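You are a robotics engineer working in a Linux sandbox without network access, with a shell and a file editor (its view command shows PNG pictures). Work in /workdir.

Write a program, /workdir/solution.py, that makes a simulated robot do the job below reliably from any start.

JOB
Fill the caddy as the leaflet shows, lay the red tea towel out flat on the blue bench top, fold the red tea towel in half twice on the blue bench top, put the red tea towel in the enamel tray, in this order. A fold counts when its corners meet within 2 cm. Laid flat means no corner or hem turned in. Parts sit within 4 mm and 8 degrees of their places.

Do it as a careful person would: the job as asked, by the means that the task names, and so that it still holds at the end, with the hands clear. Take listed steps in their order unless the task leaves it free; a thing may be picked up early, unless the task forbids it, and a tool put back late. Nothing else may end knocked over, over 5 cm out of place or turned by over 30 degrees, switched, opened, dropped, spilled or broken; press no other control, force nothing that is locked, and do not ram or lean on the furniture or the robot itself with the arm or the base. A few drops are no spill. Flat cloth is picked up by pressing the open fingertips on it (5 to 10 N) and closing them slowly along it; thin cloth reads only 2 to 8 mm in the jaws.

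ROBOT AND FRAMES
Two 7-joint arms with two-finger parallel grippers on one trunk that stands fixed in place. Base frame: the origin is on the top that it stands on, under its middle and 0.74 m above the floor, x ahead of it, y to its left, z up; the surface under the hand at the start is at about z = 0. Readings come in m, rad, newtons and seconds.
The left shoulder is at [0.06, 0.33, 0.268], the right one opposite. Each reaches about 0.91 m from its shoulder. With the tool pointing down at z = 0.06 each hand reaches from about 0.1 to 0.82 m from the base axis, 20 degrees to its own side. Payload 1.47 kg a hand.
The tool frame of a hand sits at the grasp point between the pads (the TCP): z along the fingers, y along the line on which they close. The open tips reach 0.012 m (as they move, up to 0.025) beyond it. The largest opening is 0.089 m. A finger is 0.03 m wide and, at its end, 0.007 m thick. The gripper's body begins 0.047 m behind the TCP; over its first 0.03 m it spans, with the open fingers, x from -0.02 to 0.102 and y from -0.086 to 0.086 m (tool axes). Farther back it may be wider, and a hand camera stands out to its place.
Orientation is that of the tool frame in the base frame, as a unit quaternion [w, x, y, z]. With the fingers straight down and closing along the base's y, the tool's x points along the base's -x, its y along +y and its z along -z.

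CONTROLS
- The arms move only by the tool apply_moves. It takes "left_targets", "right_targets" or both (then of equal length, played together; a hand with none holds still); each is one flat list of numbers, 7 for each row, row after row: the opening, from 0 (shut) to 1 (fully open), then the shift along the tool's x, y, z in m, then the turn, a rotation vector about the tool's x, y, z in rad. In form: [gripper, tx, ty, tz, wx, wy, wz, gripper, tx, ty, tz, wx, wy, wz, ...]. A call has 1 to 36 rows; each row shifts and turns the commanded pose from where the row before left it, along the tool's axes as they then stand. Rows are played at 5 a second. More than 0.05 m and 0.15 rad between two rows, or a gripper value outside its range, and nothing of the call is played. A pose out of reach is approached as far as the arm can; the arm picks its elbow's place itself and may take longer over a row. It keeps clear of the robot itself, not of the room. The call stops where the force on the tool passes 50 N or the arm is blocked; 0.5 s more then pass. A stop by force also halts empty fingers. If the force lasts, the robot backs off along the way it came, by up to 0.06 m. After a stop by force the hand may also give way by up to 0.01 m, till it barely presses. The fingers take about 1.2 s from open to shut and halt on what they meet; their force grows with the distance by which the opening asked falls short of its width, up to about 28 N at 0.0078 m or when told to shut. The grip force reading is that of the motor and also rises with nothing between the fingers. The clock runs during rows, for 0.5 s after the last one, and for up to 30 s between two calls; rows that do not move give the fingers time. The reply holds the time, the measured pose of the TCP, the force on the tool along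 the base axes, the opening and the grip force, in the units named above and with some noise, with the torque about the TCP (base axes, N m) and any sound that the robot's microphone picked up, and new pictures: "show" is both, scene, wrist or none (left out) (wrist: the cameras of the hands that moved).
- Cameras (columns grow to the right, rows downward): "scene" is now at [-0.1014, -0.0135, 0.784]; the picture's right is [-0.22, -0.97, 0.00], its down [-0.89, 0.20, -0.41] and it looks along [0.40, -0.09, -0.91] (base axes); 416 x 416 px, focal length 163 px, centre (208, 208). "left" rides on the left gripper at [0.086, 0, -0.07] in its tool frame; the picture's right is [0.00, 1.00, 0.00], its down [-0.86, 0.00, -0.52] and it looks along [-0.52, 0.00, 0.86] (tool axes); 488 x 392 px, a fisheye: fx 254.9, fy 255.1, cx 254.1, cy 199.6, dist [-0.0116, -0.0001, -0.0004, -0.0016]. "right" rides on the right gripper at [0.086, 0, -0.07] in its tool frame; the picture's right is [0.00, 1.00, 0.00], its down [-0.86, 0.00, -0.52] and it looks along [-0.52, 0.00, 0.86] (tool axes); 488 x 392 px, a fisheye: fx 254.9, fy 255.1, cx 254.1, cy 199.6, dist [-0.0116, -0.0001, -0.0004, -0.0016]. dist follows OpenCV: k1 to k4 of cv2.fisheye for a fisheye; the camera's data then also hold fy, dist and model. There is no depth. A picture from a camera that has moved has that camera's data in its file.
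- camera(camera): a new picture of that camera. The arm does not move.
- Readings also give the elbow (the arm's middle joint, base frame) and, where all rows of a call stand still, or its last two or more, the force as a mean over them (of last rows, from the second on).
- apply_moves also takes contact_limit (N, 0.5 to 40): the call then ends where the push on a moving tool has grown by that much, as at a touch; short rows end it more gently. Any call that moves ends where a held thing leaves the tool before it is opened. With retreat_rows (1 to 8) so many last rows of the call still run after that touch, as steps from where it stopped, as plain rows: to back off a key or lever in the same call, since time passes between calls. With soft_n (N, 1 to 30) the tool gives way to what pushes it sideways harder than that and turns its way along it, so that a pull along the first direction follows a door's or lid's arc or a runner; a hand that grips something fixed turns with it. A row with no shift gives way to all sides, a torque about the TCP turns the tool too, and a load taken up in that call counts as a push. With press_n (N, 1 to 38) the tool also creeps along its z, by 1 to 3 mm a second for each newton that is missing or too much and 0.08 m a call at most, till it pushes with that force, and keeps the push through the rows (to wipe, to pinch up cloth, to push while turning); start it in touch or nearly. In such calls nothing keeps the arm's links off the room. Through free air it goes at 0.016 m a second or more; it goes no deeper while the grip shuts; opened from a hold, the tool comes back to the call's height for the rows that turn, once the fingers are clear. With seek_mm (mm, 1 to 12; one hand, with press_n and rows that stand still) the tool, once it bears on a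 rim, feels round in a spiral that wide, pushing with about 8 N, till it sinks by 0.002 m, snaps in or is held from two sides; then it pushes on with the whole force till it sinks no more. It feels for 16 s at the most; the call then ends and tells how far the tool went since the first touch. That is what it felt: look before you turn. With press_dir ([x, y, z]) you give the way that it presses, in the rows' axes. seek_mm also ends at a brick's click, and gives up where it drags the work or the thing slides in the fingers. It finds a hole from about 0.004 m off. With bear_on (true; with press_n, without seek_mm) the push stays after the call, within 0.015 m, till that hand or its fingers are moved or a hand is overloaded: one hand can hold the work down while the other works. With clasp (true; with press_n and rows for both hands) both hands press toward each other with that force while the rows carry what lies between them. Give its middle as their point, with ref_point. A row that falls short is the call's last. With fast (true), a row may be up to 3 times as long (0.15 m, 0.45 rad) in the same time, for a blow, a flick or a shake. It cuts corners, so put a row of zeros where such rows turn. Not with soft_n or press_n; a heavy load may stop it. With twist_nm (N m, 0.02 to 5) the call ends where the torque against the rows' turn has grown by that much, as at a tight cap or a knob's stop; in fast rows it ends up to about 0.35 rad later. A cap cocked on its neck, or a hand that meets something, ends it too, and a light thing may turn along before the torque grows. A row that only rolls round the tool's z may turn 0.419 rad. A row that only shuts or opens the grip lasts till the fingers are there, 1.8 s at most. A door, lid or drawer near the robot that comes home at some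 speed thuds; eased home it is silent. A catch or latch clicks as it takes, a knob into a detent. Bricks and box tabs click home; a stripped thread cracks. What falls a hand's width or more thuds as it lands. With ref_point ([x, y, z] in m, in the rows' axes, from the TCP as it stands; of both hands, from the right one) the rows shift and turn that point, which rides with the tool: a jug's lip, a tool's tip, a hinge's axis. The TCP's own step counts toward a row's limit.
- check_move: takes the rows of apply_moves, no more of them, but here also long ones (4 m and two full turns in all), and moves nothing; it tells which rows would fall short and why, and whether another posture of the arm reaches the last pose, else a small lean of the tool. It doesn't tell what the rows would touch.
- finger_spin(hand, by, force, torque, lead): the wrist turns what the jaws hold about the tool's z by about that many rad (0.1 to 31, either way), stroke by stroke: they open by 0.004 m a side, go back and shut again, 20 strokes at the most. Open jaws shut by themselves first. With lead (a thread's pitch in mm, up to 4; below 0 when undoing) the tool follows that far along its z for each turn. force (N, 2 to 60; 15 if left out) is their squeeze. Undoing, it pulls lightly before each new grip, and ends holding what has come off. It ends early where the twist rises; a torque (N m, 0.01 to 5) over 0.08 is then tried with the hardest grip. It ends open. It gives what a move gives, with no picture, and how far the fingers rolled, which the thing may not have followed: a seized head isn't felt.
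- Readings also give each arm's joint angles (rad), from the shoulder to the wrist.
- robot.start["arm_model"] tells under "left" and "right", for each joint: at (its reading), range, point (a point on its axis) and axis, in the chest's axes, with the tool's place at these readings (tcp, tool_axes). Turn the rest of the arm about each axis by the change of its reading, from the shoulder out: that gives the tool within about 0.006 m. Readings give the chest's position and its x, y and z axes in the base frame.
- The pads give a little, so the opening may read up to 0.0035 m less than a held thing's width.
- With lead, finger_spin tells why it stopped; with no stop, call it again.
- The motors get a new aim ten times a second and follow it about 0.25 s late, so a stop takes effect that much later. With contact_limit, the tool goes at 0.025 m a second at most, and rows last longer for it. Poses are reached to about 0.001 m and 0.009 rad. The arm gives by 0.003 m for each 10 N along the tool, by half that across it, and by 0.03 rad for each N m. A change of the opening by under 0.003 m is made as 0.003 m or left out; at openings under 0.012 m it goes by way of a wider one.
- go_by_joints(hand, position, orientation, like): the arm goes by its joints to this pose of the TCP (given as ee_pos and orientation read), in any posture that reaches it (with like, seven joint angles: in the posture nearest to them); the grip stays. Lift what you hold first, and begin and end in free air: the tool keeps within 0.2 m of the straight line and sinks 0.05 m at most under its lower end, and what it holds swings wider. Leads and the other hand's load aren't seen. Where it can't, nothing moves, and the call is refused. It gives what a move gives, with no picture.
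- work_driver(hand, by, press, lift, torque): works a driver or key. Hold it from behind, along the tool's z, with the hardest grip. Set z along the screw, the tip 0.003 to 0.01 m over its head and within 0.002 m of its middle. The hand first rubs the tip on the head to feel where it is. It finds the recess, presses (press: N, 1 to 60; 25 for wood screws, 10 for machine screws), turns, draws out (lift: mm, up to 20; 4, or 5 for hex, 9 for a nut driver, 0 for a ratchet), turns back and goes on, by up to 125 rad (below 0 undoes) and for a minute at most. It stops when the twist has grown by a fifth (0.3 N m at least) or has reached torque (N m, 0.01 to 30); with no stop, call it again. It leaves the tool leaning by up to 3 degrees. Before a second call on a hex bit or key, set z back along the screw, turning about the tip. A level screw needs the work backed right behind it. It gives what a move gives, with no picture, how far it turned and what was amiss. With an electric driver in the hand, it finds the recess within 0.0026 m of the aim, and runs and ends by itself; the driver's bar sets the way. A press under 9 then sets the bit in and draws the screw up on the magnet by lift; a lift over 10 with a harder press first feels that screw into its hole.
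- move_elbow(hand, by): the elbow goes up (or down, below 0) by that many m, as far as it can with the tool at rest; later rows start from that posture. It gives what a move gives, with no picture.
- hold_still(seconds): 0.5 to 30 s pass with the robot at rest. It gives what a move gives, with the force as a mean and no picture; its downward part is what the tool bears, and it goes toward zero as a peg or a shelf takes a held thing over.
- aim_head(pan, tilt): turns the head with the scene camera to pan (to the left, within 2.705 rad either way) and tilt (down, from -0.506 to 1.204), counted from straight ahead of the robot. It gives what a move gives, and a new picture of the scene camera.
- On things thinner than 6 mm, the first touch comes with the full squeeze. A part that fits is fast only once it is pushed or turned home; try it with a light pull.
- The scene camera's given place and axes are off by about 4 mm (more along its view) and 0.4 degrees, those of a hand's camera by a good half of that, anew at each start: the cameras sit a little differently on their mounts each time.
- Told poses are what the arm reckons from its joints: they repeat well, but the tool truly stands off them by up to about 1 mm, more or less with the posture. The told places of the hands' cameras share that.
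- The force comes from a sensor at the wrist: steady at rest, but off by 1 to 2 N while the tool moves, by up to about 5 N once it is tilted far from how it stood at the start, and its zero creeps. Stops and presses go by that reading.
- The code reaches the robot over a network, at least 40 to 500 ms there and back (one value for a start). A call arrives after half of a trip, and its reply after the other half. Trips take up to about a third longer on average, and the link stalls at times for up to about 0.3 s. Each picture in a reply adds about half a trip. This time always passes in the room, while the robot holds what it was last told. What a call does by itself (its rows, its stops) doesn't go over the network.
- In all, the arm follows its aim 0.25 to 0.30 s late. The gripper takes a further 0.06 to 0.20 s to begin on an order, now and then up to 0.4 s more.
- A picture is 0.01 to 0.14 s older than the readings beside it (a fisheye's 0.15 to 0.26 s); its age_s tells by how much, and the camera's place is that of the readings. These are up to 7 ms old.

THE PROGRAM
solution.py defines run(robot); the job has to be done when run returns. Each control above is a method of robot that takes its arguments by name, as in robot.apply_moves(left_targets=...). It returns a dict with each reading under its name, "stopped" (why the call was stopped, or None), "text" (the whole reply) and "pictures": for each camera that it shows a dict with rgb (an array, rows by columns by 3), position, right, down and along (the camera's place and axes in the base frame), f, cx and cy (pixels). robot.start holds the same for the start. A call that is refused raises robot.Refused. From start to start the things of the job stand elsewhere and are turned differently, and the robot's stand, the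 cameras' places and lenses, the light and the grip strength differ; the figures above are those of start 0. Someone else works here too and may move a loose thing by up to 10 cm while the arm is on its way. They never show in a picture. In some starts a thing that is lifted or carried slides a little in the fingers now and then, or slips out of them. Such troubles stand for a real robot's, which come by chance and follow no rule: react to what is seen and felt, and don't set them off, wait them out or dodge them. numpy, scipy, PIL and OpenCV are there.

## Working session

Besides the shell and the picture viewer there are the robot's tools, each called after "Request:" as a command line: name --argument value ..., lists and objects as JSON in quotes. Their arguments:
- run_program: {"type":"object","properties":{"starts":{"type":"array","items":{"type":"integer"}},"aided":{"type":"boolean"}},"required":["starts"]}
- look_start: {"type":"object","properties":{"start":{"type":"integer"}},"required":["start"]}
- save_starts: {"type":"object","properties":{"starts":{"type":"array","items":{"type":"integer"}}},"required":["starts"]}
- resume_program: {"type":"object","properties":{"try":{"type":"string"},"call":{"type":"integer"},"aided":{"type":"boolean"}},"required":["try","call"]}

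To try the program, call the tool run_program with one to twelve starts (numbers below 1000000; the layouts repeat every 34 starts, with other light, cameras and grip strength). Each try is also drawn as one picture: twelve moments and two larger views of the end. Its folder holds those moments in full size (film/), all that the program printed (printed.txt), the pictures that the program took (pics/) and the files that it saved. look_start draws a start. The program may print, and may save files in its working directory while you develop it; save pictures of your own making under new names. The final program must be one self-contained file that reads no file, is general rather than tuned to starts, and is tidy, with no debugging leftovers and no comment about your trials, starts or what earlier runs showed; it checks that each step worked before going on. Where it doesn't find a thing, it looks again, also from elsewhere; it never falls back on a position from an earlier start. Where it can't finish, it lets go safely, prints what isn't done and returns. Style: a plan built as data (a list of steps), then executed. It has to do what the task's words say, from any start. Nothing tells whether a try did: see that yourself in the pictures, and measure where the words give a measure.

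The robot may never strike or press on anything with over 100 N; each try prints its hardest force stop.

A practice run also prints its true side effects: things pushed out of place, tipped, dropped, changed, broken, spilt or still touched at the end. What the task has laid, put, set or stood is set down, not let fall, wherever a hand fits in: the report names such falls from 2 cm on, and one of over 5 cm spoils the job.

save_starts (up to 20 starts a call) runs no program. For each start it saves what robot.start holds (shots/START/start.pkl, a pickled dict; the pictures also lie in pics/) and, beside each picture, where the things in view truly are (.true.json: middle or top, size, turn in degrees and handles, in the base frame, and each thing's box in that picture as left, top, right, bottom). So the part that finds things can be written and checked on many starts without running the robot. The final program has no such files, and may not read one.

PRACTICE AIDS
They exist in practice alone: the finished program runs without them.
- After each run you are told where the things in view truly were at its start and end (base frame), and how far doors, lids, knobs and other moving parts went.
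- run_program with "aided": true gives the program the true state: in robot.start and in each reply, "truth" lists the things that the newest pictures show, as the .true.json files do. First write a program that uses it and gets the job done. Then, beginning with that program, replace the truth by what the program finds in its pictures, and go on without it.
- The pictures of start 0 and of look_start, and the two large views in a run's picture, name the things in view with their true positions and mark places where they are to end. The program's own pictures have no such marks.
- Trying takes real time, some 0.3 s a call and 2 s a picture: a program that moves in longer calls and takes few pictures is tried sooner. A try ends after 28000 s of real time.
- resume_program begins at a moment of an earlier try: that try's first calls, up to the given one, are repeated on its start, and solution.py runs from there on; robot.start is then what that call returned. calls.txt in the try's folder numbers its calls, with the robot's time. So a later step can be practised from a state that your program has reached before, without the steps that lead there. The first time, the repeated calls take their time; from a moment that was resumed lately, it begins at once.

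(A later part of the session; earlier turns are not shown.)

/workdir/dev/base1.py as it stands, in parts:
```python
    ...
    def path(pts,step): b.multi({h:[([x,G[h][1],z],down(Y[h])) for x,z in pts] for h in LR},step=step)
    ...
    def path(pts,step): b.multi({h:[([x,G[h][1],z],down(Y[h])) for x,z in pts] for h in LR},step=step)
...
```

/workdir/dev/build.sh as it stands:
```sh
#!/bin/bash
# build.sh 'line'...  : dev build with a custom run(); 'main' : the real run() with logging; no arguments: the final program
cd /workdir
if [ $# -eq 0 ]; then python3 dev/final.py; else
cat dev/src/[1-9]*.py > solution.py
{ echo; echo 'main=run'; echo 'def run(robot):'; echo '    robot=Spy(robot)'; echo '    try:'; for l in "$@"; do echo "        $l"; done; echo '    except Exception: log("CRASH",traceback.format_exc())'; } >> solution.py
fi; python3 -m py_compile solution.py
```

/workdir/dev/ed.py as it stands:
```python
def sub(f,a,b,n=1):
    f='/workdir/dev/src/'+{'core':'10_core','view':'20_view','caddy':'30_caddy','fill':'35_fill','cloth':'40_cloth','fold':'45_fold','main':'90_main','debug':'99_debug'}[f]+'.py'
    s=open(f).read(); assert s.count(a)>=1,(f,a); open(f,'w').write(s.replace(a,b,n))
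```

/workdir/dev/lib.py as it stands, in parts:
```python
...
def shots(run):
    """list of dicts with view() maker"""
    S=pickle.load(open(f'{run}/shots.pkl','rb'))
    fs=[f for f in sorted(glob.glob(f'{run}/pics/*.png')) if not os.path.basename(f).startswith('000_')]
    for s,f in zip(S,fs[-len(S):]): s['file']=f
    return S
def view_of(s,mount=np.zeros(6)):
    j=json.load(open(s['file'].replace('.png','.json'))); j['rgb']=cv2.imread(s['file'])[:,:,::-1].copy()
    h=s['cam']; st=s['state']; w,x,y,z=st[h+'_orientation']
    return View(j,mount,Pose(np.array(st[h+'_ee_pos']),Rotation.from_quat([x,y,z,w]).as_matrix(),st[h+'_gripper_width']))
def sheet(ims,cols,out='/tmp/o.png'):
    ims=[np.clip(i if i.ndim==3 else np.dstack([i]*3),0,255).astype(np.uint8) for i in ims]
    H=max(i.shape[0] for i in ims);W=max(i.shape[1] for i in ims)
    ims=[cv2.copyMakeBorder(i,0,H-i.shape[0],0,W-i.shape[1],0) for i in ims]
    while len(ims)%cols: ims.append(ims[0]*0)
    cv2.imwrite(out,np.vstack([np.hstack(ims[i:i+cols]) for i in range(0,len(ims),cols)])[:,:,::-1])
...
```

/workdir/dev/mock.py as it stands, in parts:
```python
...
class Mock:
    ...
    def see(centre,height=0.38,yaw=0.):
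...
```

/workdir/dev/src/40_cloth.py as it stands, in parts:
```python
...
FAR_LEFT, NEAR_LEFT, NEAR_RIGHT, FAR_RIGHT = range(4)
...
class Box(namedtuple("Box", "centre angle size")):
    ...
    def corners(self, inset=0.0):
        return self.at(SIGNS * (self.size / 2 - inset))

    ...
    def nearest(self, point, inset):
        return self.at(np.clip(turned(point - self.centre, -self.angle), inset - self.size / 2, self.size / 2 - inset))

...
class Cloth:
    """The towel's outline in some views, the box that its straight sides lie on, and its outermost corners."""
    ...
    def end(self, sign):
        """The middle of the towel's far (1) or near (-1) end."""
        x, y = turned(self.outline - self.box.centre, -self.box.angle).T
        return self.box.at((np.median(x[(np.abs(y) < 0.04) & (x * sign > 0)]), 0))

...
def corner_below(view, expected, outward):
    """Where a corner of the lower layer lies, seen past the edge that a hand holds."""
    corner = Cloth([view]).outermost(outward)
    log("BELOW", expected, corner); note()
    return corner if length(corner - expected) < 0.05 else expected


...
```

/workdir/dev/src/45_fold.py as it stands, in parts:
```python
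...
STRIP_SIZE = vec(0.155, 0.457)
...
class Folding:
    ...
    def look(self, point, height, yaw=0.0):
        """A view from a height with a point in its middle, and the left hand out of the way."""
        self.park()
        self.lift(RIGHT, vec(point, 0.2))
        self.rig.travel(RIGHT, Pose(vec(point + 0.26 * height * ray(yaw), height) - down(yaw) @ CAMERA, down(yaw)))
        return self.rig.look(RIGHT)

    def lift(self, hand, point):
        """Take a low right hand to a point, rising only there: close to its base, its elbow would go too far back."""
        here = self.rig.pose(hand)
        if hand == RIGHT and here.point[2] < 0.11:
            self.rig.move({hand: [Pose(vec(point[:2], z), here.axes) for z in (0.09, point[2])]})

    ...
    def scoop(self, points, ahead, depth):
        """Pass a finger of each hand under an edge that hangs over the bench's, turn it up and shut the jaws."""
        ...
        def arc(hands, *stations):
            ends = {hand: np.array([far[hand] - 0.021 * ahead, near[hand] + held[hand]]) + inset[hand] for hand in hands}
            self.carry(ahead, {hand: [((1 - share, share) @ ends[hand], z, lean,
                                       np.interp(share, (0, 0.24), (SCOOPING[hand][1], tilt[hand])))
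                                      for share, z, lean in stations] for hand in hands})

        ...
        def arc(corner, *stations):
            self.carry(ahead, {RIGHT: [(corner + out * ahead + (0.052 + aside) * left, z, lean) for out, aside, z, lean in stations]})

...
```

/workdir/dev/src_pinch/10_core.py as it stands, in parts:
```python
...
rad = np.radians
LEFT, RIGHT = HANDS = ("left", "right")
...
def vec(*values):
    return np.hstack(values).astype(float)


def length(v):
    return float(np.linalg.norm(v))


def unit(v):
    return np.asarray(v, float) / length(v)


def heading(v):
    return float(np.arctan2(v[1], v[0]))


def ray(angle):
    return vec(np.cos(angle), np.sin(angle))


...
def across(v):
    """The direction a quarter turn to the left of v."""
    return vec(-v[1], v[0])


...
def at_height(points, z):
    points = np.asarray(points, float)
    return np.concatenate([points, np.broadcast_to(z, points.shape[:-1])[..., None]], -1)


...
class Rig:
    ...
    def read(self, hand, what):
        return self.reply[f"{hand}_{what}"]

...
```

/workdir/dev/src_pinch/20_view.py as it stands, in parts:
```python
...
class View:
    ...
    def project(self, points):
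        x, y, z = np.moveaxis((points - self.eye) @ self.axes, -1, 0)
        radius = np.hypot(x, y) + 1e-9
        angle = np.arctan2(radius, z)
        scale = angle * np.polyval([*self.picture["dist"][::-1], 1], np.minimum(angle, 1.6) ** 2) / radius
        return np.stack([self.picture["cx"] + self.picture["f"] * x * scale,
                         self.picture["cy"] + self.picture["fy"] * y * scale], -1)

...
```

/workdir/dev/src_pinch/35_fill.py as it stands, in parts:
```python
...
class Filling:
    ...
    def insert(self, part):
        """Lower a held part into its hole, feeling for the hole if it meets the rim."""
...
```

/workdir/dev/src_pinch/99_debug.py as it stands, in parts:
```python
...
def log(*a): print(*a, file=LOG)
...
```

```bash
cd /workdir; cat dev/f5.py; python3 dev/f5.py 088; python3 dev/f5.py 079 | cut -c1-220
```

```text
# fold 2: upper pair less lower pair
import sys,re,glob,ast,numpy as np
for d in sorted(glob.glob('/workdir/runs/%s_start*'%sys.argv[1]),key=lambda s:int(s.split('start')[1])):
    L=open(d+'/log.txt').read()
    T=lambda tag:[np.array(ast.literal_eval(m)) for m in re.findall(r'TOWEL %s  (\[\[.*?\]\])'%tag,L)]
    c=T('fold the towel in half again')
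    if not c: continue
    pre=T("turn the folded towel to the bench's edge")[-1]; e=T('put the towel in the tray')[-1]
    seen=np.array(ast.literal_eval(re.findall(r"SEEN .* (\[\[.*\]\])",L[:L.rfind('STEP fold the towel in half again')])[-1]))
    B=1000*np.array(re.findall(r'BELOW \[.*?\] \[(.*?)\]',L)[-1].split(),float)
    f=lambda v:' '.join('%3d'%round(x) for x in v)
    print(d[-3:],'far: layers',f((pre[3]-pre[2])[:2]),'seen-mean',f(seen[3]-pre[2:,:2].mean(0)),'| near: layers',f((c[0][0]-c[0][1])[:2]),'seen-mean',f(B-c[0][:2,:2].mean(0)),'| lowmove',f((c[-1]-c[0])[:2,:2].mean(0)),'| f2',f(c[-1][2:].mean(0)-c[-1][:2].mean(0)),'| end',f(e[2:].mean(0)-e[:2].mean(0)))
t35 far: layers  -1   7 seen-mean  -2  -4 | near: layers   2   5 seen-mean   0   0 | lowmove  -6  -2 | f2   2   4   2 | end -10  -2   2
t36 far: layers  -4   8 seen-mean  -1  -3 | near: layers  -3  10 seen-mean   2  -1 | lowmove   0   0 | f2  -5   2   1 | end  -1   0   2
t40 far: layers  -3   1 seen-mean   0   2 | near: layers   0   6 seen-mean   0   4 | lowmove  -1   0 | f2  -7   0   3 | end   2   0   3
t41 far: layers   0  15 seen-mean   0  -6 | near: layers   3   8 seen-mean   2  -2 | lowmove   0   0 | f2  -6   3   0 | end   2  -3   2
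t45 far: layers  -3   4 seen-mean   2   5 | near: layers   8   3 seen-mean  -1   6 | lowmove  -2   0 | f2  -4  -1   2 | end   2   2   2
t49 far: layers  -1   9 seen-mean   0  -4 | near: layers   3   4 seen-mean   0   2 | lowmove  -8  -2 | f2   0   6   3 | end  -2 -14   2
t57 far: layers   4   5 seen-mean  -1   4 | near: layers  10  -9 seen-mean  -3   8 | lowmove  -4  -2 | f2  -4   6   3 | end   4  -6   3
t59 far: layers  -5   6 seen-mean   2  -1 | near: layers   0   9 seen-mean   3   2 | lowmove   0   0 | f2   6   1   2 | end -10   0   3
t60 far: layers  -3   0 seen-mean   0   3 | near: layers  -1   4 seen-mean  -2   2 | lowmove  -1   0 | f2  -8  -2   2 | end   6   4   2
t64 far: layers  -2   5 seen-mean   4   4 | near: layers   4  -1 seen-mean   2   0 | lowmove   0   0 | f2  10  -4   4 | end -14   8   3
t65 far: layers  -3   8 seen-mean  -2  -2 | near: layers   6   2 seen-mean  -2   3 | lowmove   0   0 | f2  -8   4   2 | end   6  -3   2
t34 far: layers  -2   9 seen-mean   0  -4 | near: layers   1   3 seen-mean  -2  -6 | lowmove -10 -10 | f2   2   8   2 | end  -4  -6   2
t35 far: layers  -4  67 seen-mean   4 -36 | near: layers  15 -13 seen-mean  -8 -26 | lowmove -13  -9 | f2   4  30   0 | end  -7 -28   1
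t44 far: layers  -1   2 seen-mean  -2   3 | near: layers   1   0 seen-mean  -4  -6 | lowmove  -3  -2 | f2  -4  -8   4 | end   2   9   4
t45 far: layers   1  72 seen-mean  -2 -33 | near: layers  12   5 seen-mean   1 -16 | lowmove  -6  -5 | f2  -4  33   0 | end   0 -28   0
t47 far: layers  -3   5 seen-mean   4  -2 | near: layers  -6  12 seen-mean  -5   1 | lowmove   0  -1 | f2 -12   4   3 | end   9  -2   3
t48 far: layers  -2   3 seen-mean   4  -2 | near: layers  -3   5 seen-mean  -4  -4 | lowmove   0  -2 | f2 -10  -5   0 | end   6   6   2
t51 far: layers  -4   1 seen-mean   1  -2 | near: layers  -3   8 seen-mean  -2  -2 | lowmove   0  -2 | f2 -10   2   4 | end  10   2   4
t52 far: layers  -4   6 seen-mean   1   0 | near: layers  -5  13 seen-mean   6  -6 | lowmove  -2   0 | f2   0  -5   2 | end  -2   8   2
t53 far: layers  -4   6 seen-mean   5   0 | near: layers   0   0 seen-mean  -1  -5 | lowmove  -2  -1 | f2   8  -6   2 | end  -8   8   2
t57 far: layers  -2   5 seen-mean   3   0 | near: layers  -4   6 seen-mean  -2   3 | lowmove  -3  -1 | f2  -4   0   2 | end  -3   2   3
```

```bash
cd /workdir; cat > dev/f7.py <<'E'
# fold 2: held length against the error
import sys,re,glob,ast,numpy as np
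for d in sorted(sum([glob.glob('/workdir/runs/%s_start*'%r) for r in sys.argv[1:]],[])):
    L=open(d+'/log.txt').read(); i=L.rfind('STEP fold the towel in half again'); 
    if i<0: i=L.rfind('STEP fold_across')
    j=L.find('STEP',i+5)
    if i<0: continue
    T=lambda s:[np.array(ast.literal_eval(m)) for m in re.findall(r'TOWEL .*? (\[\[.*?\]\])',s)]
    if len(T(L[i:j]))<2: continue
    pre=T(L[:i])[-1]; ov,en=T(L[i:j])[0],T(L[i:j])[-1]; k=L.find('BELOW',i)
    P=[1000*np.array(p.split(','),float) for p in re.findall(r'apply r \[(.*?)\]',L[i:j])]
    po=1000*np.array(re.findall(r'apply r \[(.*?)\]',L[i:k])[-1].split(','),float); pl=1000*np.array(re.findall(r'apply r \[(.*?)\]',L[k:j])[0].split(','),float)
    g=L.find('GRIP',i); ps=1000*np.array(re.findall(r'apply r \[(.*?)\]',L[i:g])[-1].split(','),float)
    edge=1000*float(re.findall(r'EDGE (\S+)',L)[-1]) if 'EDGE' in L else 600
    f=lambda v:' '.join('%3d'%round(x) for x in v)
    print(d.split('/')[-1].replace('_start',':'),'over',f(pre[2:,0]-edge),'droop',f(pre[2:,2]),'len',f([pre[2:,0].mean()-pre[:2,0].mean()]),'tcp-near',f([ps[0]-pre[:2,0].mean()]),'| held',f(ov[2]-po),',',f(ov[3]-po),'| un',f(pl[0]-en[2:,0]),'land-low',f([pl[0]-ov[:2,0].mean()]),'lowmove',f([(en-ov)[:2,0].mean()]),'| e',f((en[2:].mean(0)-en[:2].mean(0))[:2]), re.findall(r'GRIP \[(.*?)\]',L[i:j]))
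E
python3 dev/f7.py 088 079
```

```text
079:34 over  11   9 droop   1   9 len 454 tcp-near 444 | held   1 -49  -4 ,   0 -42  -4 | un  19  23 land-low  12 lowmove -10 | e   2   8 ['0.003', '0.003', '0.003', '0.003']
079:35 over   2  -2 droop   7   7 len 438 tcp-near 431 | held -15 -43 -24 ,   3  45  -4 | un   0  31 land-low   6 lowmove -13 | e   4  30 ['0.0036', '0.0036', '0.0036', '0.0036']
079:44 over  11  10 droop   1   5 len 456 tcp-near 444 | held  -5 -54 -17 ,  -6 -52 -11 | un  15  24 land-low  12 lowmove  -3 | e  -4  -8 ['0.0029', '0.0029', '0.0029', '0.0029']
079:45 over  11  12 droop   0   8 len 449 tcp-near 436 | held -24 -42  -8 ,   0  44  -1 | un  14  33 land-low  13 lowmove  -6 | e  -4  33 ['0.004', '0.0036', '0.0036', '0.004']
079:47 over  14  11 droop  -2  13 len 454 tcp-near 446 | held -11 -48  -5 , -21 -38 -11 | un  22  22 land-low  10 lowmove   0 | e -12   4 ['0.0027', '0.0027', '0.0027', '0.0027']
079:48 over  12  10 droop   1  15 len 458 tcp-near 450 | held -15 -47  -8 , -22 -38 -12 | un  23  23 land-low  12 lowmove   0 | e -10  -5 ['0.0027', '0.0027', '0.0027', '0.0027']
079:51 over  15  11 droop  -2  13 len 455 tcp-near 446 | held   7 -47   0 , -17 -41  -9 | un  22  22 land-low  12 lowmove   0 | e -10   2 ['0.0027', '0.0027', '0.0027', '0.0027']
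079:52 over  14  10 droop   1  13 len 456 tcp-near 446 | held -12 -50  -6 , -20 -39 -12 | un  21  21 land-low  19 lowmove  -2 | e   0  -5 ['0.0028', '0.0028', '0.0028', '0.0028']
079:53 over   9   5 droop   3  14 len 451 tcp-near 445 | held -10 -51 -20 , -15 -43 -18 | un   9  11 land-low  15 lowmove  -2 | e   8  -6 ['0.0029', '0.0029', '0.0029', '0.0029']
079:57 over  15  13 droop   0  14 len 456 tcp-near 449 | held -17 -48 -10 , -24 -39 -14 | un  18  19 land-low  12 lowmove  -3 | e  -4   0 ['0.0026', '0.0026', '0.0026', '0.0026']
088:35 over   9   8 droop   1   3 len 456 tcp-near 444 | held   3 -48  -4 ,   1 -42  -3 | un  17  21 land-low  15 lowmove  -6 | e   2   4 ['0.0029', '0.0029', '0.0029', '0.0029']
088:36 over  15  11 droop  -1   2 len 454 tcp-near 441 | held  -1 -51  -1 ,  -1 -43  -1 | un  21  23 land-low  16 lowmove   0 | e  -5   2 ['0.0029', '0.0029', '0.0029', '0.0029']
088:40 over  13  10 droop   1   3 len 454 tcp-near 443 | held -16 -50  -6 , -16 -46  -6 | un  21  21 land-low  13 lowmove  -1 | e  -7   0 ['0.0029', '0.0029', '0.0029', '0.0029']
088:41 over  12  12 droop   0   2 len 456 tcp-near 444 | held -11 -49  -4 ,  -7 -35  -3 | un  20  23 land-low  16 lowmove   0 | e  -6   3 ['0.0029', '0.0029', '0.0029', '0.0029']
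088:45 over  13  10 droop   1   3 len 453 tcp-near 443 | held -14 -52  -7 , -14 -49  -6 | un  17  19 land-low  12 lowmove  -2 | e  -4  -1 ['0.0029', '0.0029', '0.0029', '0.0029']
088:49 over  12  11 droop   1   3 len 455 tcp-near 443 | held   2 -51  -3 ,   0 -41  -2 | un  21  25 land-low  15 lowmove  -8 | e   0   6 ['0.0029', '0.0029', '0.0029', '0.0029']
088:57 over   5   9 droop   1   2 len 452 tcp-near 439 | held  -7 -56 -19 ,  -8 -53  -9 | un  13  24 land-low  10 lowmove  -4 | e  -4   6 ['0.0026', '0.0026', '0.0026', '0.0026']
088:59 over  10   5 droop   1   3 len 456 tcp-near 446 | held  -2 -54 -13 ,  -2 -47 -11 | un  12  14 land-low  20 lowmove   0 | e   6   1 ['0.0029', '0.0029', '0.0029', '0.0029']
088:60 over  16  13 droop   0   2 len 455 tcp-near 442 | held -13 -51  -6 , -15 -50  -6 | un  21  21 land-low  11 lowmove  -1 | e  -8  -2 ['0.0027', '0.0027', '0.0027', '0.0027']
088:64 over   7   5 droop   1   3 len 454 tcp-near 447 | held -12 -54 -19 , -11 -51 -16 | un   5   9 land-low  17 lowmove   0 | e  10  -4 ['0.0029', '0.0029', '0.0029', '0.0029']
088:65 over  16  13 droop  -3   1 len 454 tcp-near 440 | held   3 -52  -1 ,   2 -44  -2 | un  19  21 land-low  11 lowmove   0 | e  -8   4 ['0.0028', '0.0028', '0.0028', '0.0028']
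```

```bash
cd /workdir; grep -n "landed" -A12 runs/088_start67/log.txt | cut -c1-230 | head -24; echo; grep -n "RETRY" -B14 runs/088_start49/log.txt | cut -c1-200; echo; sed -n '/STEP turn the towel.s hems/,$p' runs/088_start49/log.txt | grep -E "TOWEL|SEEN|OUT|GRIP|RIM|ASIDE" | cut -c1-200; cat dev/mock.py
```

```text
334:TOWEL fold the towel in half landed [[288, -33, 36], [256, -29, 1], [247, -482, 2], [279, -486, 28]] open 0.53 top 0.036 gaps 01 47 32 41 | 03 453 12 453 02 452 13 458
335-  #200 apply l [0.2748, -0.0503, 0.0393] F [0.3, -1.0, 0.2] w 0.0497 0.0 t 358.1 elb [0.13 0.24 0.54]
336-  #200 apply r [0.2638, -0.4697, 0.0408] F [-0.3, 0.0, -0.5] w 0.0497 0.1 t 358.1 elb [ 0.03 -0.33  0.56]
337-  #201 apply l [0.2744, -0.0503, 0.0792] F [0.1, -1.1, -0.3] w 0.0497 0.0 t 359.5 elb [0.09 0.27 0.56]
338-  #201 apply r [0.2638, -0.4697, 0.0808] F [0.0, -0.1, -0.7] w 0.0497 0.1 t 359.5 elb [-0.01 -0.29  0.56]
339-  #202 apply l [0.2743, -0.0502, 0.1998] F [0.5, -1.2, 0.3] w 0.0497 0.1 t 361.0 elb [0.05 0.38 0.56]
340-  #203 go_by l [0.33, 0.5005, 0.1997] F [0.3, -0.8, 0.1] w 0.0497 0.1 t 363.8 elb [-0.02  0.28  0.55]
341-RETRY the arms have no room for a move
342-  #204 apply l [0.3301, 0.5003, 0.1997] F [0.6, -0.9, 0.5] w 0.0696 0.1 t 365.0 elb [-0.02  0.28  0.55]
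343-  #205 apply l [0.3303, 0.5004, 0.1998] F [0.7, -0.9, 0.4] w 0.0696 0.1 t 366.0 elb [-0.02  0.28  0.55]
344-  #206 apply r [0.2638, -0.4697, 0.0805] F [0.1, -0.1, -0.4] w 0.0696 0.0 t 367.2 elb [-0.01 -0.29  0.56]
345-  #207 apply r [0.2638, -0.4697, 0.0905] F [-0.4, -0.2, -0.3] w 0.0696 0.0 t 368.6 elb [-0.02 -0.25  0.54]
346-  #208 apply r [0.3789, 0.05, 0.1999] F [-0.3, -0.2, -0.5] w 0.0696 0.0 t 372.6 elb [ 0.16 -0.3   0.55]

222-  #137 apply r [0.4104, -0.4409, 0.0253] F [-1.7, 0.5, 10.1] w 0.0 17.4 t 249.9 elb [ 0.14 -0.36  0.55]
223-  #138 apply l [0.5448, -0.1021, 0.0259] F [-4.5, -4.0, 11.6] w 0.0 20.0 t 255.4 elb [0.25 0.17 0.43]
224-  #139 apply l [0.5472, -0.0943, 0.0506] F [0.2, 0.4, -0.2] w 0.0 20.3 t 256.3 elb [0.24 0.17 0.44]
225-  #140 apply r [0.4091, -0.4397, 0.0762] F [-0.2, -0.7, 0.7] w 0.0 16.8 t 257.4 elb [ 0.09 -0.34  0.56]
226-  #141 apply l [0.5461, -0.0954, 0.1988] F [0.4, 0.1, 0.1] w 0.0 20.5 t 259.6 elb [0.22 0.2  0.48]
227-  #142 go_by l [0.3309, 0.5001, 0.2006] F [0.3, -0.1, 0.2] w 0.0 20.2 t 262.8 elb [-0.02  0.28  0.55]
228-  #143 apply r [0.4121, -0.3075, 0.1996] F [0.3, 0.0, 1.0] w 0.0 17.3 t 264.9 elb [ 0.   -0.32  0.56]
229-  #144 go_by r [0.4261, -0.3088, 0.3102] F [0.0, -0.2, 1.2] w 0.0 17.4 t 266.1 elb [-0.   -0.33  0.56]
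230-  #145 pic 28 right
231-TOWEL lay the towel out flat  [[577, -131, 13], [279, -87, 1], [356, -479, 2], [565, -506, 1]] open 0.84 top 0.031 gaps 01 301 32 210 | 03 375 12 399 02 412 13 507
232-  SEEN True [ 0.418  -0.3205] -4.5 [0.3098 0.4494] [[571, -111], [283, -89], [319, -537], [560, -503]]
233-FLAPS [0.0107 0.0112 0.0687 0.0446] [0.0282 0.0257 0.0611 0.031 ] dent 0.0456
234-FLAP depth 0.069 [ 0.336  -0.4783] [-0.8526 -0.5225]
235-  #146 go_by r [0.3365, -0.4777, 0.1205] F [0.0, 0.0, 0.8] w 0.0 17.1 t 268.9 elb [ 0.01 -0.3   0.56]
236:RETRY a pose is out of the left arm's reach

TOWEL turn the towel's hems to the bench's edge  [[626, -175, -12], [621, -173, -24], [625, -175, -8], [627, -185, -13]] open 0.27 top 0.028 gaps 01 13 32 11 | 03 10 12 16 02 4 13 17
  SEEN True [ 0.5175 -0.242 ] 0.0 [0.233 0.18 ] [[622, -176], [407, -154], [406, -327], [632, -331]]
OUT 0.005 far 0.025 0.0
GRIP [0.01]
GRIP [0.01]
GRIP [0.01]
TOWEL put the towel in the tray  [[526, 117, 7], [527, 117, 5], [524, 109, 8], [525, 98, 8]] open 0.26 top 0.036 gaps 01 2 32 11 | 03 19 12 9 02 8 13 19
  SEEN True [0.41  0.059] 1.0 [0.242  0.1875] [[526, 117], [301, 149], [298, -34], [524, -29]]
RIM -0.0010
exec(open('/workdir/dev/lib.py').read())
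import sys,traceback
class Refused(Exception): pass
class Mock:
    Refused=Refused
    def __init__(s,l):
        s.start=start_of(l); s.st=dict(s.start); s.arms={h:Arm(s.start,h) for h in HANDS}; s.low={}; s.balls=None; s.tag=''; s.margin={}
        for h in HANDS: s.set(h,np.array(s.st[h+'_joint angles']))
    def set(s,h,j):
        t,p,_=s.arms[h].links(j); x,y,z,w=Rotation.from_matrix(t.axes).as_quat()
        s.st.update({h+'_joint angles':j,h+'_ee_pos':t.point,h+'_orientation':[w,x,y,z]})
        lim=s.arms[h].limits; m=np.minimum(j-lim[:,0],lim[:,1]-j)
        if m.min()<0.0: s.margin[s.tag]=(h,int(m.argmin()),float(round(m.min(),2)))
        if s.balls is not None:
            c=clearance(t._replace(width=s.st[h+'_gripper_width']),s.balls)
            if c<s.low.get(s.tag,(1,))[0]: s.low[s.tag]=(float(round(c,3)),h[0],t.point.round(2).tolist())
    def apply_moves(s,**kw):
        for h in HANDS:
            if h+'_targets' not in kw: continue
            rows=np.reshape(kw[h+'_targets'],(-1,7)); j=s.st[h+'_joint angles']; t=s.arms[h].links(j)[0]; p,R=t.point,t.axes
            assert np.linalg.norm(rows[:,1:4],axis=1).max()<=0.05 and np.linalg.norm(rows[:,4:],axis=1).max()<=0.15,rows
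            for r in rows:
                p=p+R@r[1:4]; R=R@spin(r[4:]); j=s.arms[h].solve(j,Pose(p,R)); s.st[h+'_gripper_width']=max(r[0]*OPEN,0.002); s.st[h+'_finger_force']=20; s.set(h,j)
        return dict(s.st,stopped=None,text='')
    def go_by_joints(s,hand,position,orientation,like):
        s.set(hand,np.array(like)); return dict(s.st,stopped=None,text='')
def fake(box,cut=()):
    c=Cloth.__new__(Cloth); c.box=box; c.corners=box.corners(); c.whole=True; o=box.sides(100).reshape(-1,2)
    for k,n,d in cut:
        n=turned(n,box.angle); e=d-(box.corners()[k]-o)@n; o=o-np.maximum(e,0)[:,None]*n
    c.outline=c.raised_outline=o; return c
Rig.look=lambda s,h:None
def peek(tag,d=None): return d
def error_tray(b): pass
for l in map(int,sys.argv[1:]) if sys.argv[1:] else range(34):
    t=TR[l]; m=Mock(l); rig=Rig(m); f=Filling(rig); k=t['sauce caddy']; lf=t['leaflet']
    f.caddy=vec(k['centre'][:2],rad(k['yaw']%180-90)); f.placed=list(LEAFLET); a=rad(lf['yaw']-90); f.sheet=vec(lf['centre'][:2]+0.0965*ray(a),a)
    tray=Box(vec(t['enamel tray']['centre'][:2]),0.,TRAY_SIZE); m.balls=np.vstack([f.obstacles(),at_height(at_height(tray.sides(),0.028),0.002).reshape(-1,4)])
    find_tray=lambda v:tray; find_bench_edge=lambda v,y:t['blue bench top']['top'][0]+0.358
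    w=Folding(rig,f); c=np.array(t['red tea towel']['own_corners'])[:,:2]; b0=Box((c[1]+c[3])/2,heading(c[1]-c[3])-np.arctan2(.31,.45)-rad(90),TOWEL_SIZE)
    A=(0,vec(.363,.932),.112);B=(2,vec(-.58,-.815),.131); seq=[]
    def see(centre,height=0.38,yaw=0.):
        w.look(centre,height,yaw); n=len(seq); seq.append(0); g=Box(centre,0.,TOWEL_SIZE); m.tag='%s%d'%(step[:6],n)
        if step=='lay_flat': w.cloth=[lambda:fake(b0,[A,B]),lambda:fake(g,[A,B]),lambda:fake(g._replace(angle=.05)),lambda:fake(g._replace(centre=centre+(.009,.009))),lambda:fake(g._replace(angle=-.05)),lambda:fake(g)][n]()
        elif step=='fold_lengthwise' and n==6: w.cloth=fake(g._replace(centre=centre+(.003,0)))
        elif step=='fold_lengthwise': w.cloth=fake(Box(centre-(.048,0),0.,STRIP_SIZE))
        elif step=='turn_strip': w.cloth=fake(Box(centre,0.,STRIP_SIZE[::-1]))
        else: w.cloth=fake(Box(centre,0.,vec(.235,.165)))
        if n==1: w.goal=centre
        return w.cloth
    w.see=see; globals().update(corner_below=lambda v,e,o:e, overlap=lambda *a:0.02, log=lambda *a: print("   ",*a) if str(a[0]).startswith("ASIDE") and "-v" in os.environ.get("V","") else None)
    try:
        for step in ('lay_flat','fold_lengthwise','turn_strip','fold_across','turn_stack','put_in_tray'): getattr(w,step)()
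        res='ok'
    except Failed as e: res='FAIL %s at %s %s'%(e,m.tag,'>'.join([x.name for x in traceback.extract_tb(e.__traceback__)][1:-1]))
    if res!='ok' or m.margin or any(v[0]<-0.002 for v in m.low.values()): print(l,res,getattr(w,'goal',''),{k:v for k,v in m.low.items() if v[0]<-0.002},m.margin)
```

```bash
cd /workdir; cat > dev/f8.py <<'E'
# stack: gaps after fold 2, at the edge and in the tray
import sys,re,glob,ast,numpy as np
from scipy.spatial.distance import pdist
for d in sorted(sum([glob.glob('/workdir/runs/%s_start*'%r) for r in sys.argv[1:]],[])):
    L=open(d+'/log.txt').read(); i=max(L.rfind("STEP turn the towel's hems"),L.rfind('STEP turn_stack')); j=max(L.rfind('STEP put the towel in'),L.rfind('STEP put_in_tray'))
    if i<0 or j<0: continue
    T=lambda s:[np.array(ast.literal_eval(m)) for m in re.findall(r'TOWEL .*? (\[\[.*?\]\])',s)]
    if not T(L[j:]): continue
    a,b,c=T(L[:i])[-1],T(L[i:j])[-1],T(L[j:])[-1]; f=lambda v:' '.join('%3d'%round(x) for x in v)
    S=lambda s:re.findall(r'SEEN .*\] (\S+) \[(.*?)\] \[\[',s)[-1]
    edge=1000*float(re.findall(r'EDGE (\S+)',L)[-1]) if 'EDGE' in L else 600
    print(d.split('/')[-1].replace('_start',':'),'gaps',f([pdist(x).max() for x in (a,b,c)]),'edge %d'%edge,'over',f(b[:,0]-edge),'droop',f(b[:,2]),re.findall(r'OUT (\S+)',L[i:j]),'grip',re.findall(r'GRIP \[(.*?)\]',L[j:])[0],'end z',f(c[:,2]),S(L[:i])[1],'|',S(L)[1],re.findall('RIM (.*)',L))
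E
python3 dev/f8.py 088 079
```

```text
079:34 gaps  13  14  12 edge 599 over  26  24  22  25 droop  -6 -11   0  -4 ['-0.002'] grip 0.0044 end z   8   5   9   9 0.2405 0.1688 | 0.242  0.1851 ['-0.0159']
079:35 gaps  94  95  94 edge 597 over  15  25  -2  23 droop  22  -4  17   4 ['0.001'] grip 0.0051 end z  28   5  26   9 0.2409 0.1742 | 0.2466 0.1683 ['-0.0206']
079:44 gaps  12  16  13 edge 598 over  19  18  18  28 droop  -1  -6   5   5 ['-0.000'] grip 0.0068 end z   7   5  10  10 0.2419 0.1728 | 0.252 0.177 ['-0.0114']
079:45 gaps  96  97  95 edge 599 over  12  20  11  23 droop  18  -3  17  -4 ['0.004'] grip 0.0056 end z  20   5  18   6 0.2399 0.1673 | 0.244  0.1711 ['-0.0196']
079:47 gaps  18  17  16 edge 600 over  15   9  23  22 droop   2   1   5   3 ['-0.001'] grip 0.0043 end z   6   5   9   8 0.2456 0.1734 | 0.2409 0.1842 ['-0.0129']
079:48 gaps  13  11  11 edge 600 over  11   9  19  20 droop   1   1   2   0 ['-0.001'] grip 0.004 end z   6   5   8   6 0.2486 0.1736 | 0.2409 0.1879 ['-0.0088']
079:51 gaps  14  13  14 edge 599 over  16  12  23  23 droop   2   0   5   3 ['0.001'] grip 0.0067 end z   7   5  11   9 0.237 0.173 | 0.2408 0.1784 ['-0.0093']
079:52 gaps  14  16  15 edge 598 over  26  20  22  23 droop   1  -7   3  -1 ['0.001'] grip 0.0088 end z   9   5  11   7 0.2339 0.1722 | 0.2379 0.1774 ['-0.0131']
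079:53 gaps  12  19  14 edge 599 over  28  25  19  21 droop  -3 -11   4   1 ['-0.001'] grip 0.0044 end z   7   5   8   8 0.2398 0.1781 | 0.25  0.174 ['-0.0111']
079:57 gaps   7   7  10 edge 549 over  23  21  25  24 droop -11 -10  -7 -10 ['0.006'] grip 0.005 end z   6   5   9   8 0.2374 0.1722 | 0.2395 0.1799 ['-0.0150']
088:35 gaps  10  13  13 edge 598 over  24  24  20  24 droop  -3 -10   1  -1 ['-0.003'] grip 0.004 end z   7   5   8   8 0.2379 0.1668 | 0.2438 0.1828 ['-0.0129']
088:36 gaps  13  14  10 edge 598 over  22  20  25  27 droop  -3  -6  -1  -2 ['0.002'] grip 0.0048 end z   7   5   8   8 0.2386 0.1772 | 0.2414 0.1876 ['-0.0081']
088:40 gaps   9   8   7 edge 598 over  16  17  22  23 droop   0  -2   1   0 ['0.001'] grip 0.0044 end z   6   5   9   8 0.2469 0.1724 | 0.2419 0.1828 ['-0.0140']
088:41 gaps  16  17  16 edge 551 over  19  20  24  26 droop  -5 -12  -7  -8 ['0.005'] grip 0.0049 end z   7   5   7   8 0.2398 0.1755 | 0.2412 0.1895 ['-0.0090']
088:45 gaps   8   8   8 edge 598 over  16  19  21  23 droop  -1  -7   0  -1 ['0.002'] grip 0.0048 end z   7   5   9   8 0.2469 0.1708 | 0.2426 0.1865 ['-0.0129']
088:49 gaps  13  17  19 edge 599 over  27  22  26  28 droop -12 -24  -8 -13 ['0.005'] grip 0.01 end z   7   5   8   8 0.2348 0.1732 | 0.242  0.1875 ['-0.0010']
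088:57 gaps  19  19  17 edge 549 over  18  26  21  31 droop   0  -8   2  -2 ['0.002'] grip 0.0073 end z   7   5  10   8 0.2342 0.1733 | 0.2399 0.176  ['-0.0104']
088:59 gaps  11  14  15 edge 599 over  26  24  20  22 droop  -9 -13   0  -3 ['0.001'] grip 0.0045 end z   6   5   9   8 0.2385 0.175  | 0.234 0.178 ['-0.0175']
088:60 gaps  10   9   9 edge 597 over  16  15  23  24 droop   2   0   3   2 ['0.001'] grip 0.0049 end z   6   5   8   7 0.25   0.1737 | 0.245 0.184 ['-0.0150']
088:64 gaps  17  25  20 edge 600 over  24  23  18  21 droop -13 -20   2  -2 ['0.004'] grip 0.0045 end z   6   5   9   8 0.242 0.173 | 0.243  0.1812 ['-0.0140']
088:65 gaps  14  13  11 edge 599 over  16  19  25  25 droop   1  -8  -1  -3 ['0.000'] grip 0.004 end z   7   5   8   8 0.2429 0.1736 | 0.2421 0.185  ['-0.0154']
```

```bash
cd /workdir; cat > /tmp/a.py <<'E'
exec(open('/workdir/dev/lib.py').read())
A=[];B=[]
for d in sorted(glob.glob('runs/088_start*')+glob.glob('runs/079_start*')):
    S=shots(d)
    k=[s for s in S if s['tag'].startswith('turn the folded')]
    if k and d[5:8]+d[-2:] not in ('07935','07945'):
        s=k[-1]; c=Cloth([view_of(s,s['mount'])]); t=np.array(s['truth']['red tea towel']['own_corners']); a=ray(c.box.angle); far=t[2:,:2].mean(0)
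        A.append([1000*(e-far)@a for e in (c.corners[FAR_RIGHT],c.corners[NEAR_RIGHT]+.457*a,c.end(-1)+.457*a,c.end(1))])
    k=[i for i,s in enumerate(S) if s['cam']=='left']
    if k and d[5:8]=='088':
        s=S[k[0]-2]; c=Cloth([view_of(s,s['mount'])]); t=np.array(s['truth']['red tea towel']['own_corners']); row=[]
        for f,n,tf,sg in ((FAR_LEFT,NEAR_LEFT,0,1),(FAR_RIGHT,NEAR_RIGHT,3,-1)):
            o=c.outline; x0=c.corners[n,0]
            side=lambda lo,hi:sg*np.median(sg*o[(o[:,0]>x0+lo)&(o[:,0]<x0+hi)&(sg*(o[:,1]-c.box.centre[1])>0.2),1])
            row+=[1000*(e-t[tf,1]) for e in (c.corners[f,1],c.box.corners()[f,1],side(.25,.285),side(.27,.295))]
        B.append(row)
for X in (A,B): X=np.array(X); print(X.round(0)); print(X.mean(0).round(1),X.std(0).round(1))
E
python3 /tmp/a.py
```

```text
[[-0.  1.  8.  5.]
 [-1. -1.  7.  4.]
 [ 4. -1. 10.  4.]
 [ 4. -3.  6.  5.]
 [ 1. -0.  5.  2.]
 [ 1.  7.  6.  3.]
 [ 5.  7. 12.  7.]
 [ 3. -1.  7.  1.]
 [-1.  3.  5.  2.]
 [-1.  7.  7.  3.]
 [ 0.  4.  6.  5.]
 [ 0.  5.  8.  3.]
 [ 3.  6. 10.  7.]
 [ 0.  3.  7.  3.]
 [-1.  3.  7.  4.]
 [ 2.  5.  8.  5.]
 [-0.  2.  4.  3.]
 [ 4.  7.  8.  8.]
 [-2.  4.  6.  3.]]
[1.  2.9 7.1 3.9] [2.  3.1 1.9 1.7]
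[[ -5.  -4.  -6.  -4.  -4.  -1.  17.  11.]
 [  0.   2.  -2.   2.   0.   0.  20.  14.]
 [ -3.   0.  -2.  -1.  -3.   1.  24.  18.]
 [ -1.   1.  -3.   1.  26.  33.  nan  nan]
 [  1.   3.  -2.   2.   2.   2.  23.  17.]
 [ -3.  -2.  -6.  -3.   0.   7.  30.  23.]
 [ -1.  -0.  nan  nan  56.  57.  nan  56.]
 [ -3.   0.  -2.   0.  -3.  -1.  17.  10.]
 [ -1.   0.  -3.   0.  -4.   4.  29.  22.]
 [ -8.  -0.  -4.   0.   2. -17.  -3.   0.]
 [ -2.  -1.  -5.  -3.  -1.   5.  28.  21.]
 [ -2.  -1.  -3.  -1.  39.  44.  nan  nan]]
[-2.3 -0.2  nan  nan  9.2 11.2  nan  nan] [ 2.3  1.7  nan  nan 19.1 20.7  nan  nan]
numpy/_core/fromnumeric.py:3860: RuntimeWarning: Mean of empty slice.
  return _methods._mean(a, axis=axis, dtype=dtype,
numpy/_core/_methods.py:144: RuntimeWarning: invalid value encountered in scalar divide
  ret = ret.dtype.type(ret / rcount)
```

```bash
cd /workdir; cat > /tmp/a.py <<'E'
exec(open('/workdir/dev/lib.py').read())
ims=[]
for st in (35,41,49,64):
    S=shots(f'runs/088_start{st}'); k=[i for i,s in enumerate(S) if s['cam']=='left'][0]
    for s in S[k-3:k-1]:
        v=view_of(s,s['mount']); c=Cloth([v]); im=v.rgb.copy(); px=v.project(at_height(c.outline,0.003)).round().astype(int); im[px[:,1].clip(0,391),px[:,0].clip(0,487)]=(0,255,0)
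        cv2.putText(im,f'{st} {c.whole}',(5,20),0,.6,(255,255,0),2); ims.append(im)
sheet(ims,4)
E
python3 /tmp/a.py
```

```text
(no output)
```

View /tmp/o.png

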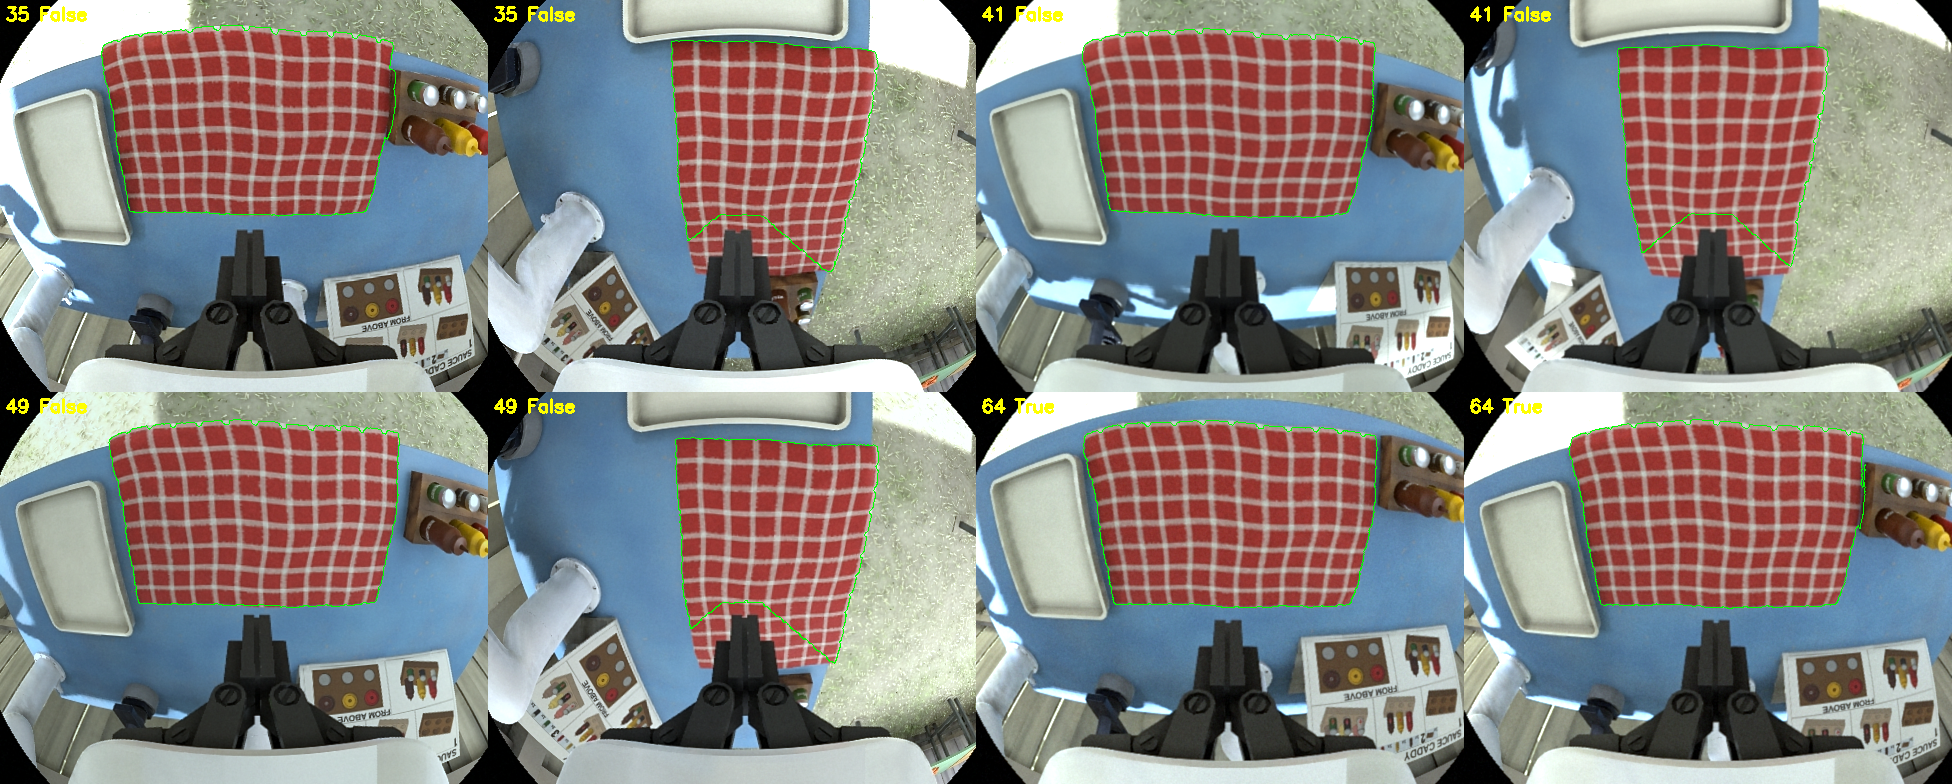

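```bash
cd /workdir/dev; cp -r src src_088; cat > /tmp/e.py <<'E'
import sys; sys.path.insert(0,'/workdir/dev')
from ed import sub
sub('caddy','''    """The likeliest way for a part to stand or lie at one of the places on the bench."""''','''    """Where a part stands among the places on the bench, or lies, if that fits clearly better."""''')
sub('caddy','''        best = max(best, lying, key=lambda found: found.score)
''','''        best = lying if lying.score > best.score + 0.11 else best
''')
sub('fold','''        self.lift(RIGHT, vec(point, 0.2))
''','''        self.lift(RIGHT, vec(max(point[0], 0.42), point[1], 0.2))
''')
sub('fold','''        pin = box.nearest(corner - max(0.39, 2 * depth + 0.15) * outward, inset=0.04)
        yaw = heading(across(outward) * np.sign(-outward[1]))
        hand, other = (LEFT, RIGHT) if outward[1] > 0 else (RIGHT, LEFT)
''','''        hand, other = (LEFT, RIGHT) if outward[1] > 0 else (RIGHT, LEFT)
        pin = box.nearest(corner - max(0.39, 2 * depth + 0.15) * outward, inset=0.04)
        home = rig.arms[other].base - pin
        pin += max(0, length(home) - 0.74) * unit(home)
        yaw = heading(across(outward) * np.sign(-outward[1]))
''')
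sub('fold','''        held = {LEFT: 0.036 * ahead, RIGHT: 0.031 * ahead}      # the cloth that unrolls from the jaws
''','''        held = {LEFT: 0.033 * ahead + 0.004 * left, RIGHT: 0.029 * ahead}       # the cloth that unrolls from the jaws
''')
sub('fold','''        near = {hand: corner_below(self.rig.look(hand), near[hand], -ahead - 0.6 * unit(inset[hand])) for hand in HANDS}
''','''        for hand in HANDS:
            corner = corner_below(self.rig.look(hand), near[hand], -ahead - 0.6 * unit(inset[hand]))
            if length(corner - near[hand]) > 0.012:     # the lower layer has been dragged
                near[hand] = corner
''')
sub('fold','''        for _ in range(4):
            box = self.see(goal.centre, 0.32, rad(90)).box''','''        for slack in (0.004, 0.004, 0.006, 0.008):
            box = self.see(goal.centre, 0.32, rad(90)).box''')
sub('fold','''if -0.006 < out < 0.008 and''','''if abs(out) < slack and''')
sub('fold','''self.edge + 0.02 - STRIP_SIZE[1] / 2''','''self.edge + 0.026 - STRIP_SIZE[1] / 2''')
sub('fold','''        self.scoop({RIGHT: corners[FAR_RIGHT] + 0.052 * left + 0.002 * ahead}, ahead, 0.025)
        pull = 0.718 - corners[FAR_RIGHT, 0]
        arc(corners[FAR_RIGHT], (-0.015''','''        far = corners[FAR_RIGHT] + (0.451 - (corners[FAR_RIGHT] - self.cloth.end(-1)) @ ahead) * ahead
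        self.scoop({RIGHT: far + 0.052 * left}, ahead, 0.024)
        pull = 0.718 - far[0]
        arc(far, (-0.015''')
sub('fold','''(0.075, 0.035, 0.052, -20), (0.04, 0.014, 0.025, -20), (0.025, 0, 0.016, -20), (0.02, 0, 0.016, -20))''','''(0.078, 0.035, 0.052, -20), (0.045, 0.013, 0.025, -20), (0.031, -0.001, 0.016, -20), (0.026, -0.001, 0.016, -20))''')
sub('fold','''self.edge + 0.027 - size[0] / 2''','''self.edge + 0.026 - size[0] / 2''')
E
python3 /tmp/e.py; cd ..; sed -i 's/^def peek(tag,d=None): return d/def peek(tag,d=None): return d/' dev/mock.py; time python3 dev/mock.py; dev/build.sh 'main(robot)'
```

```text
real	2m9.202s
user	2m8.630s
sys	0m0.660s
```

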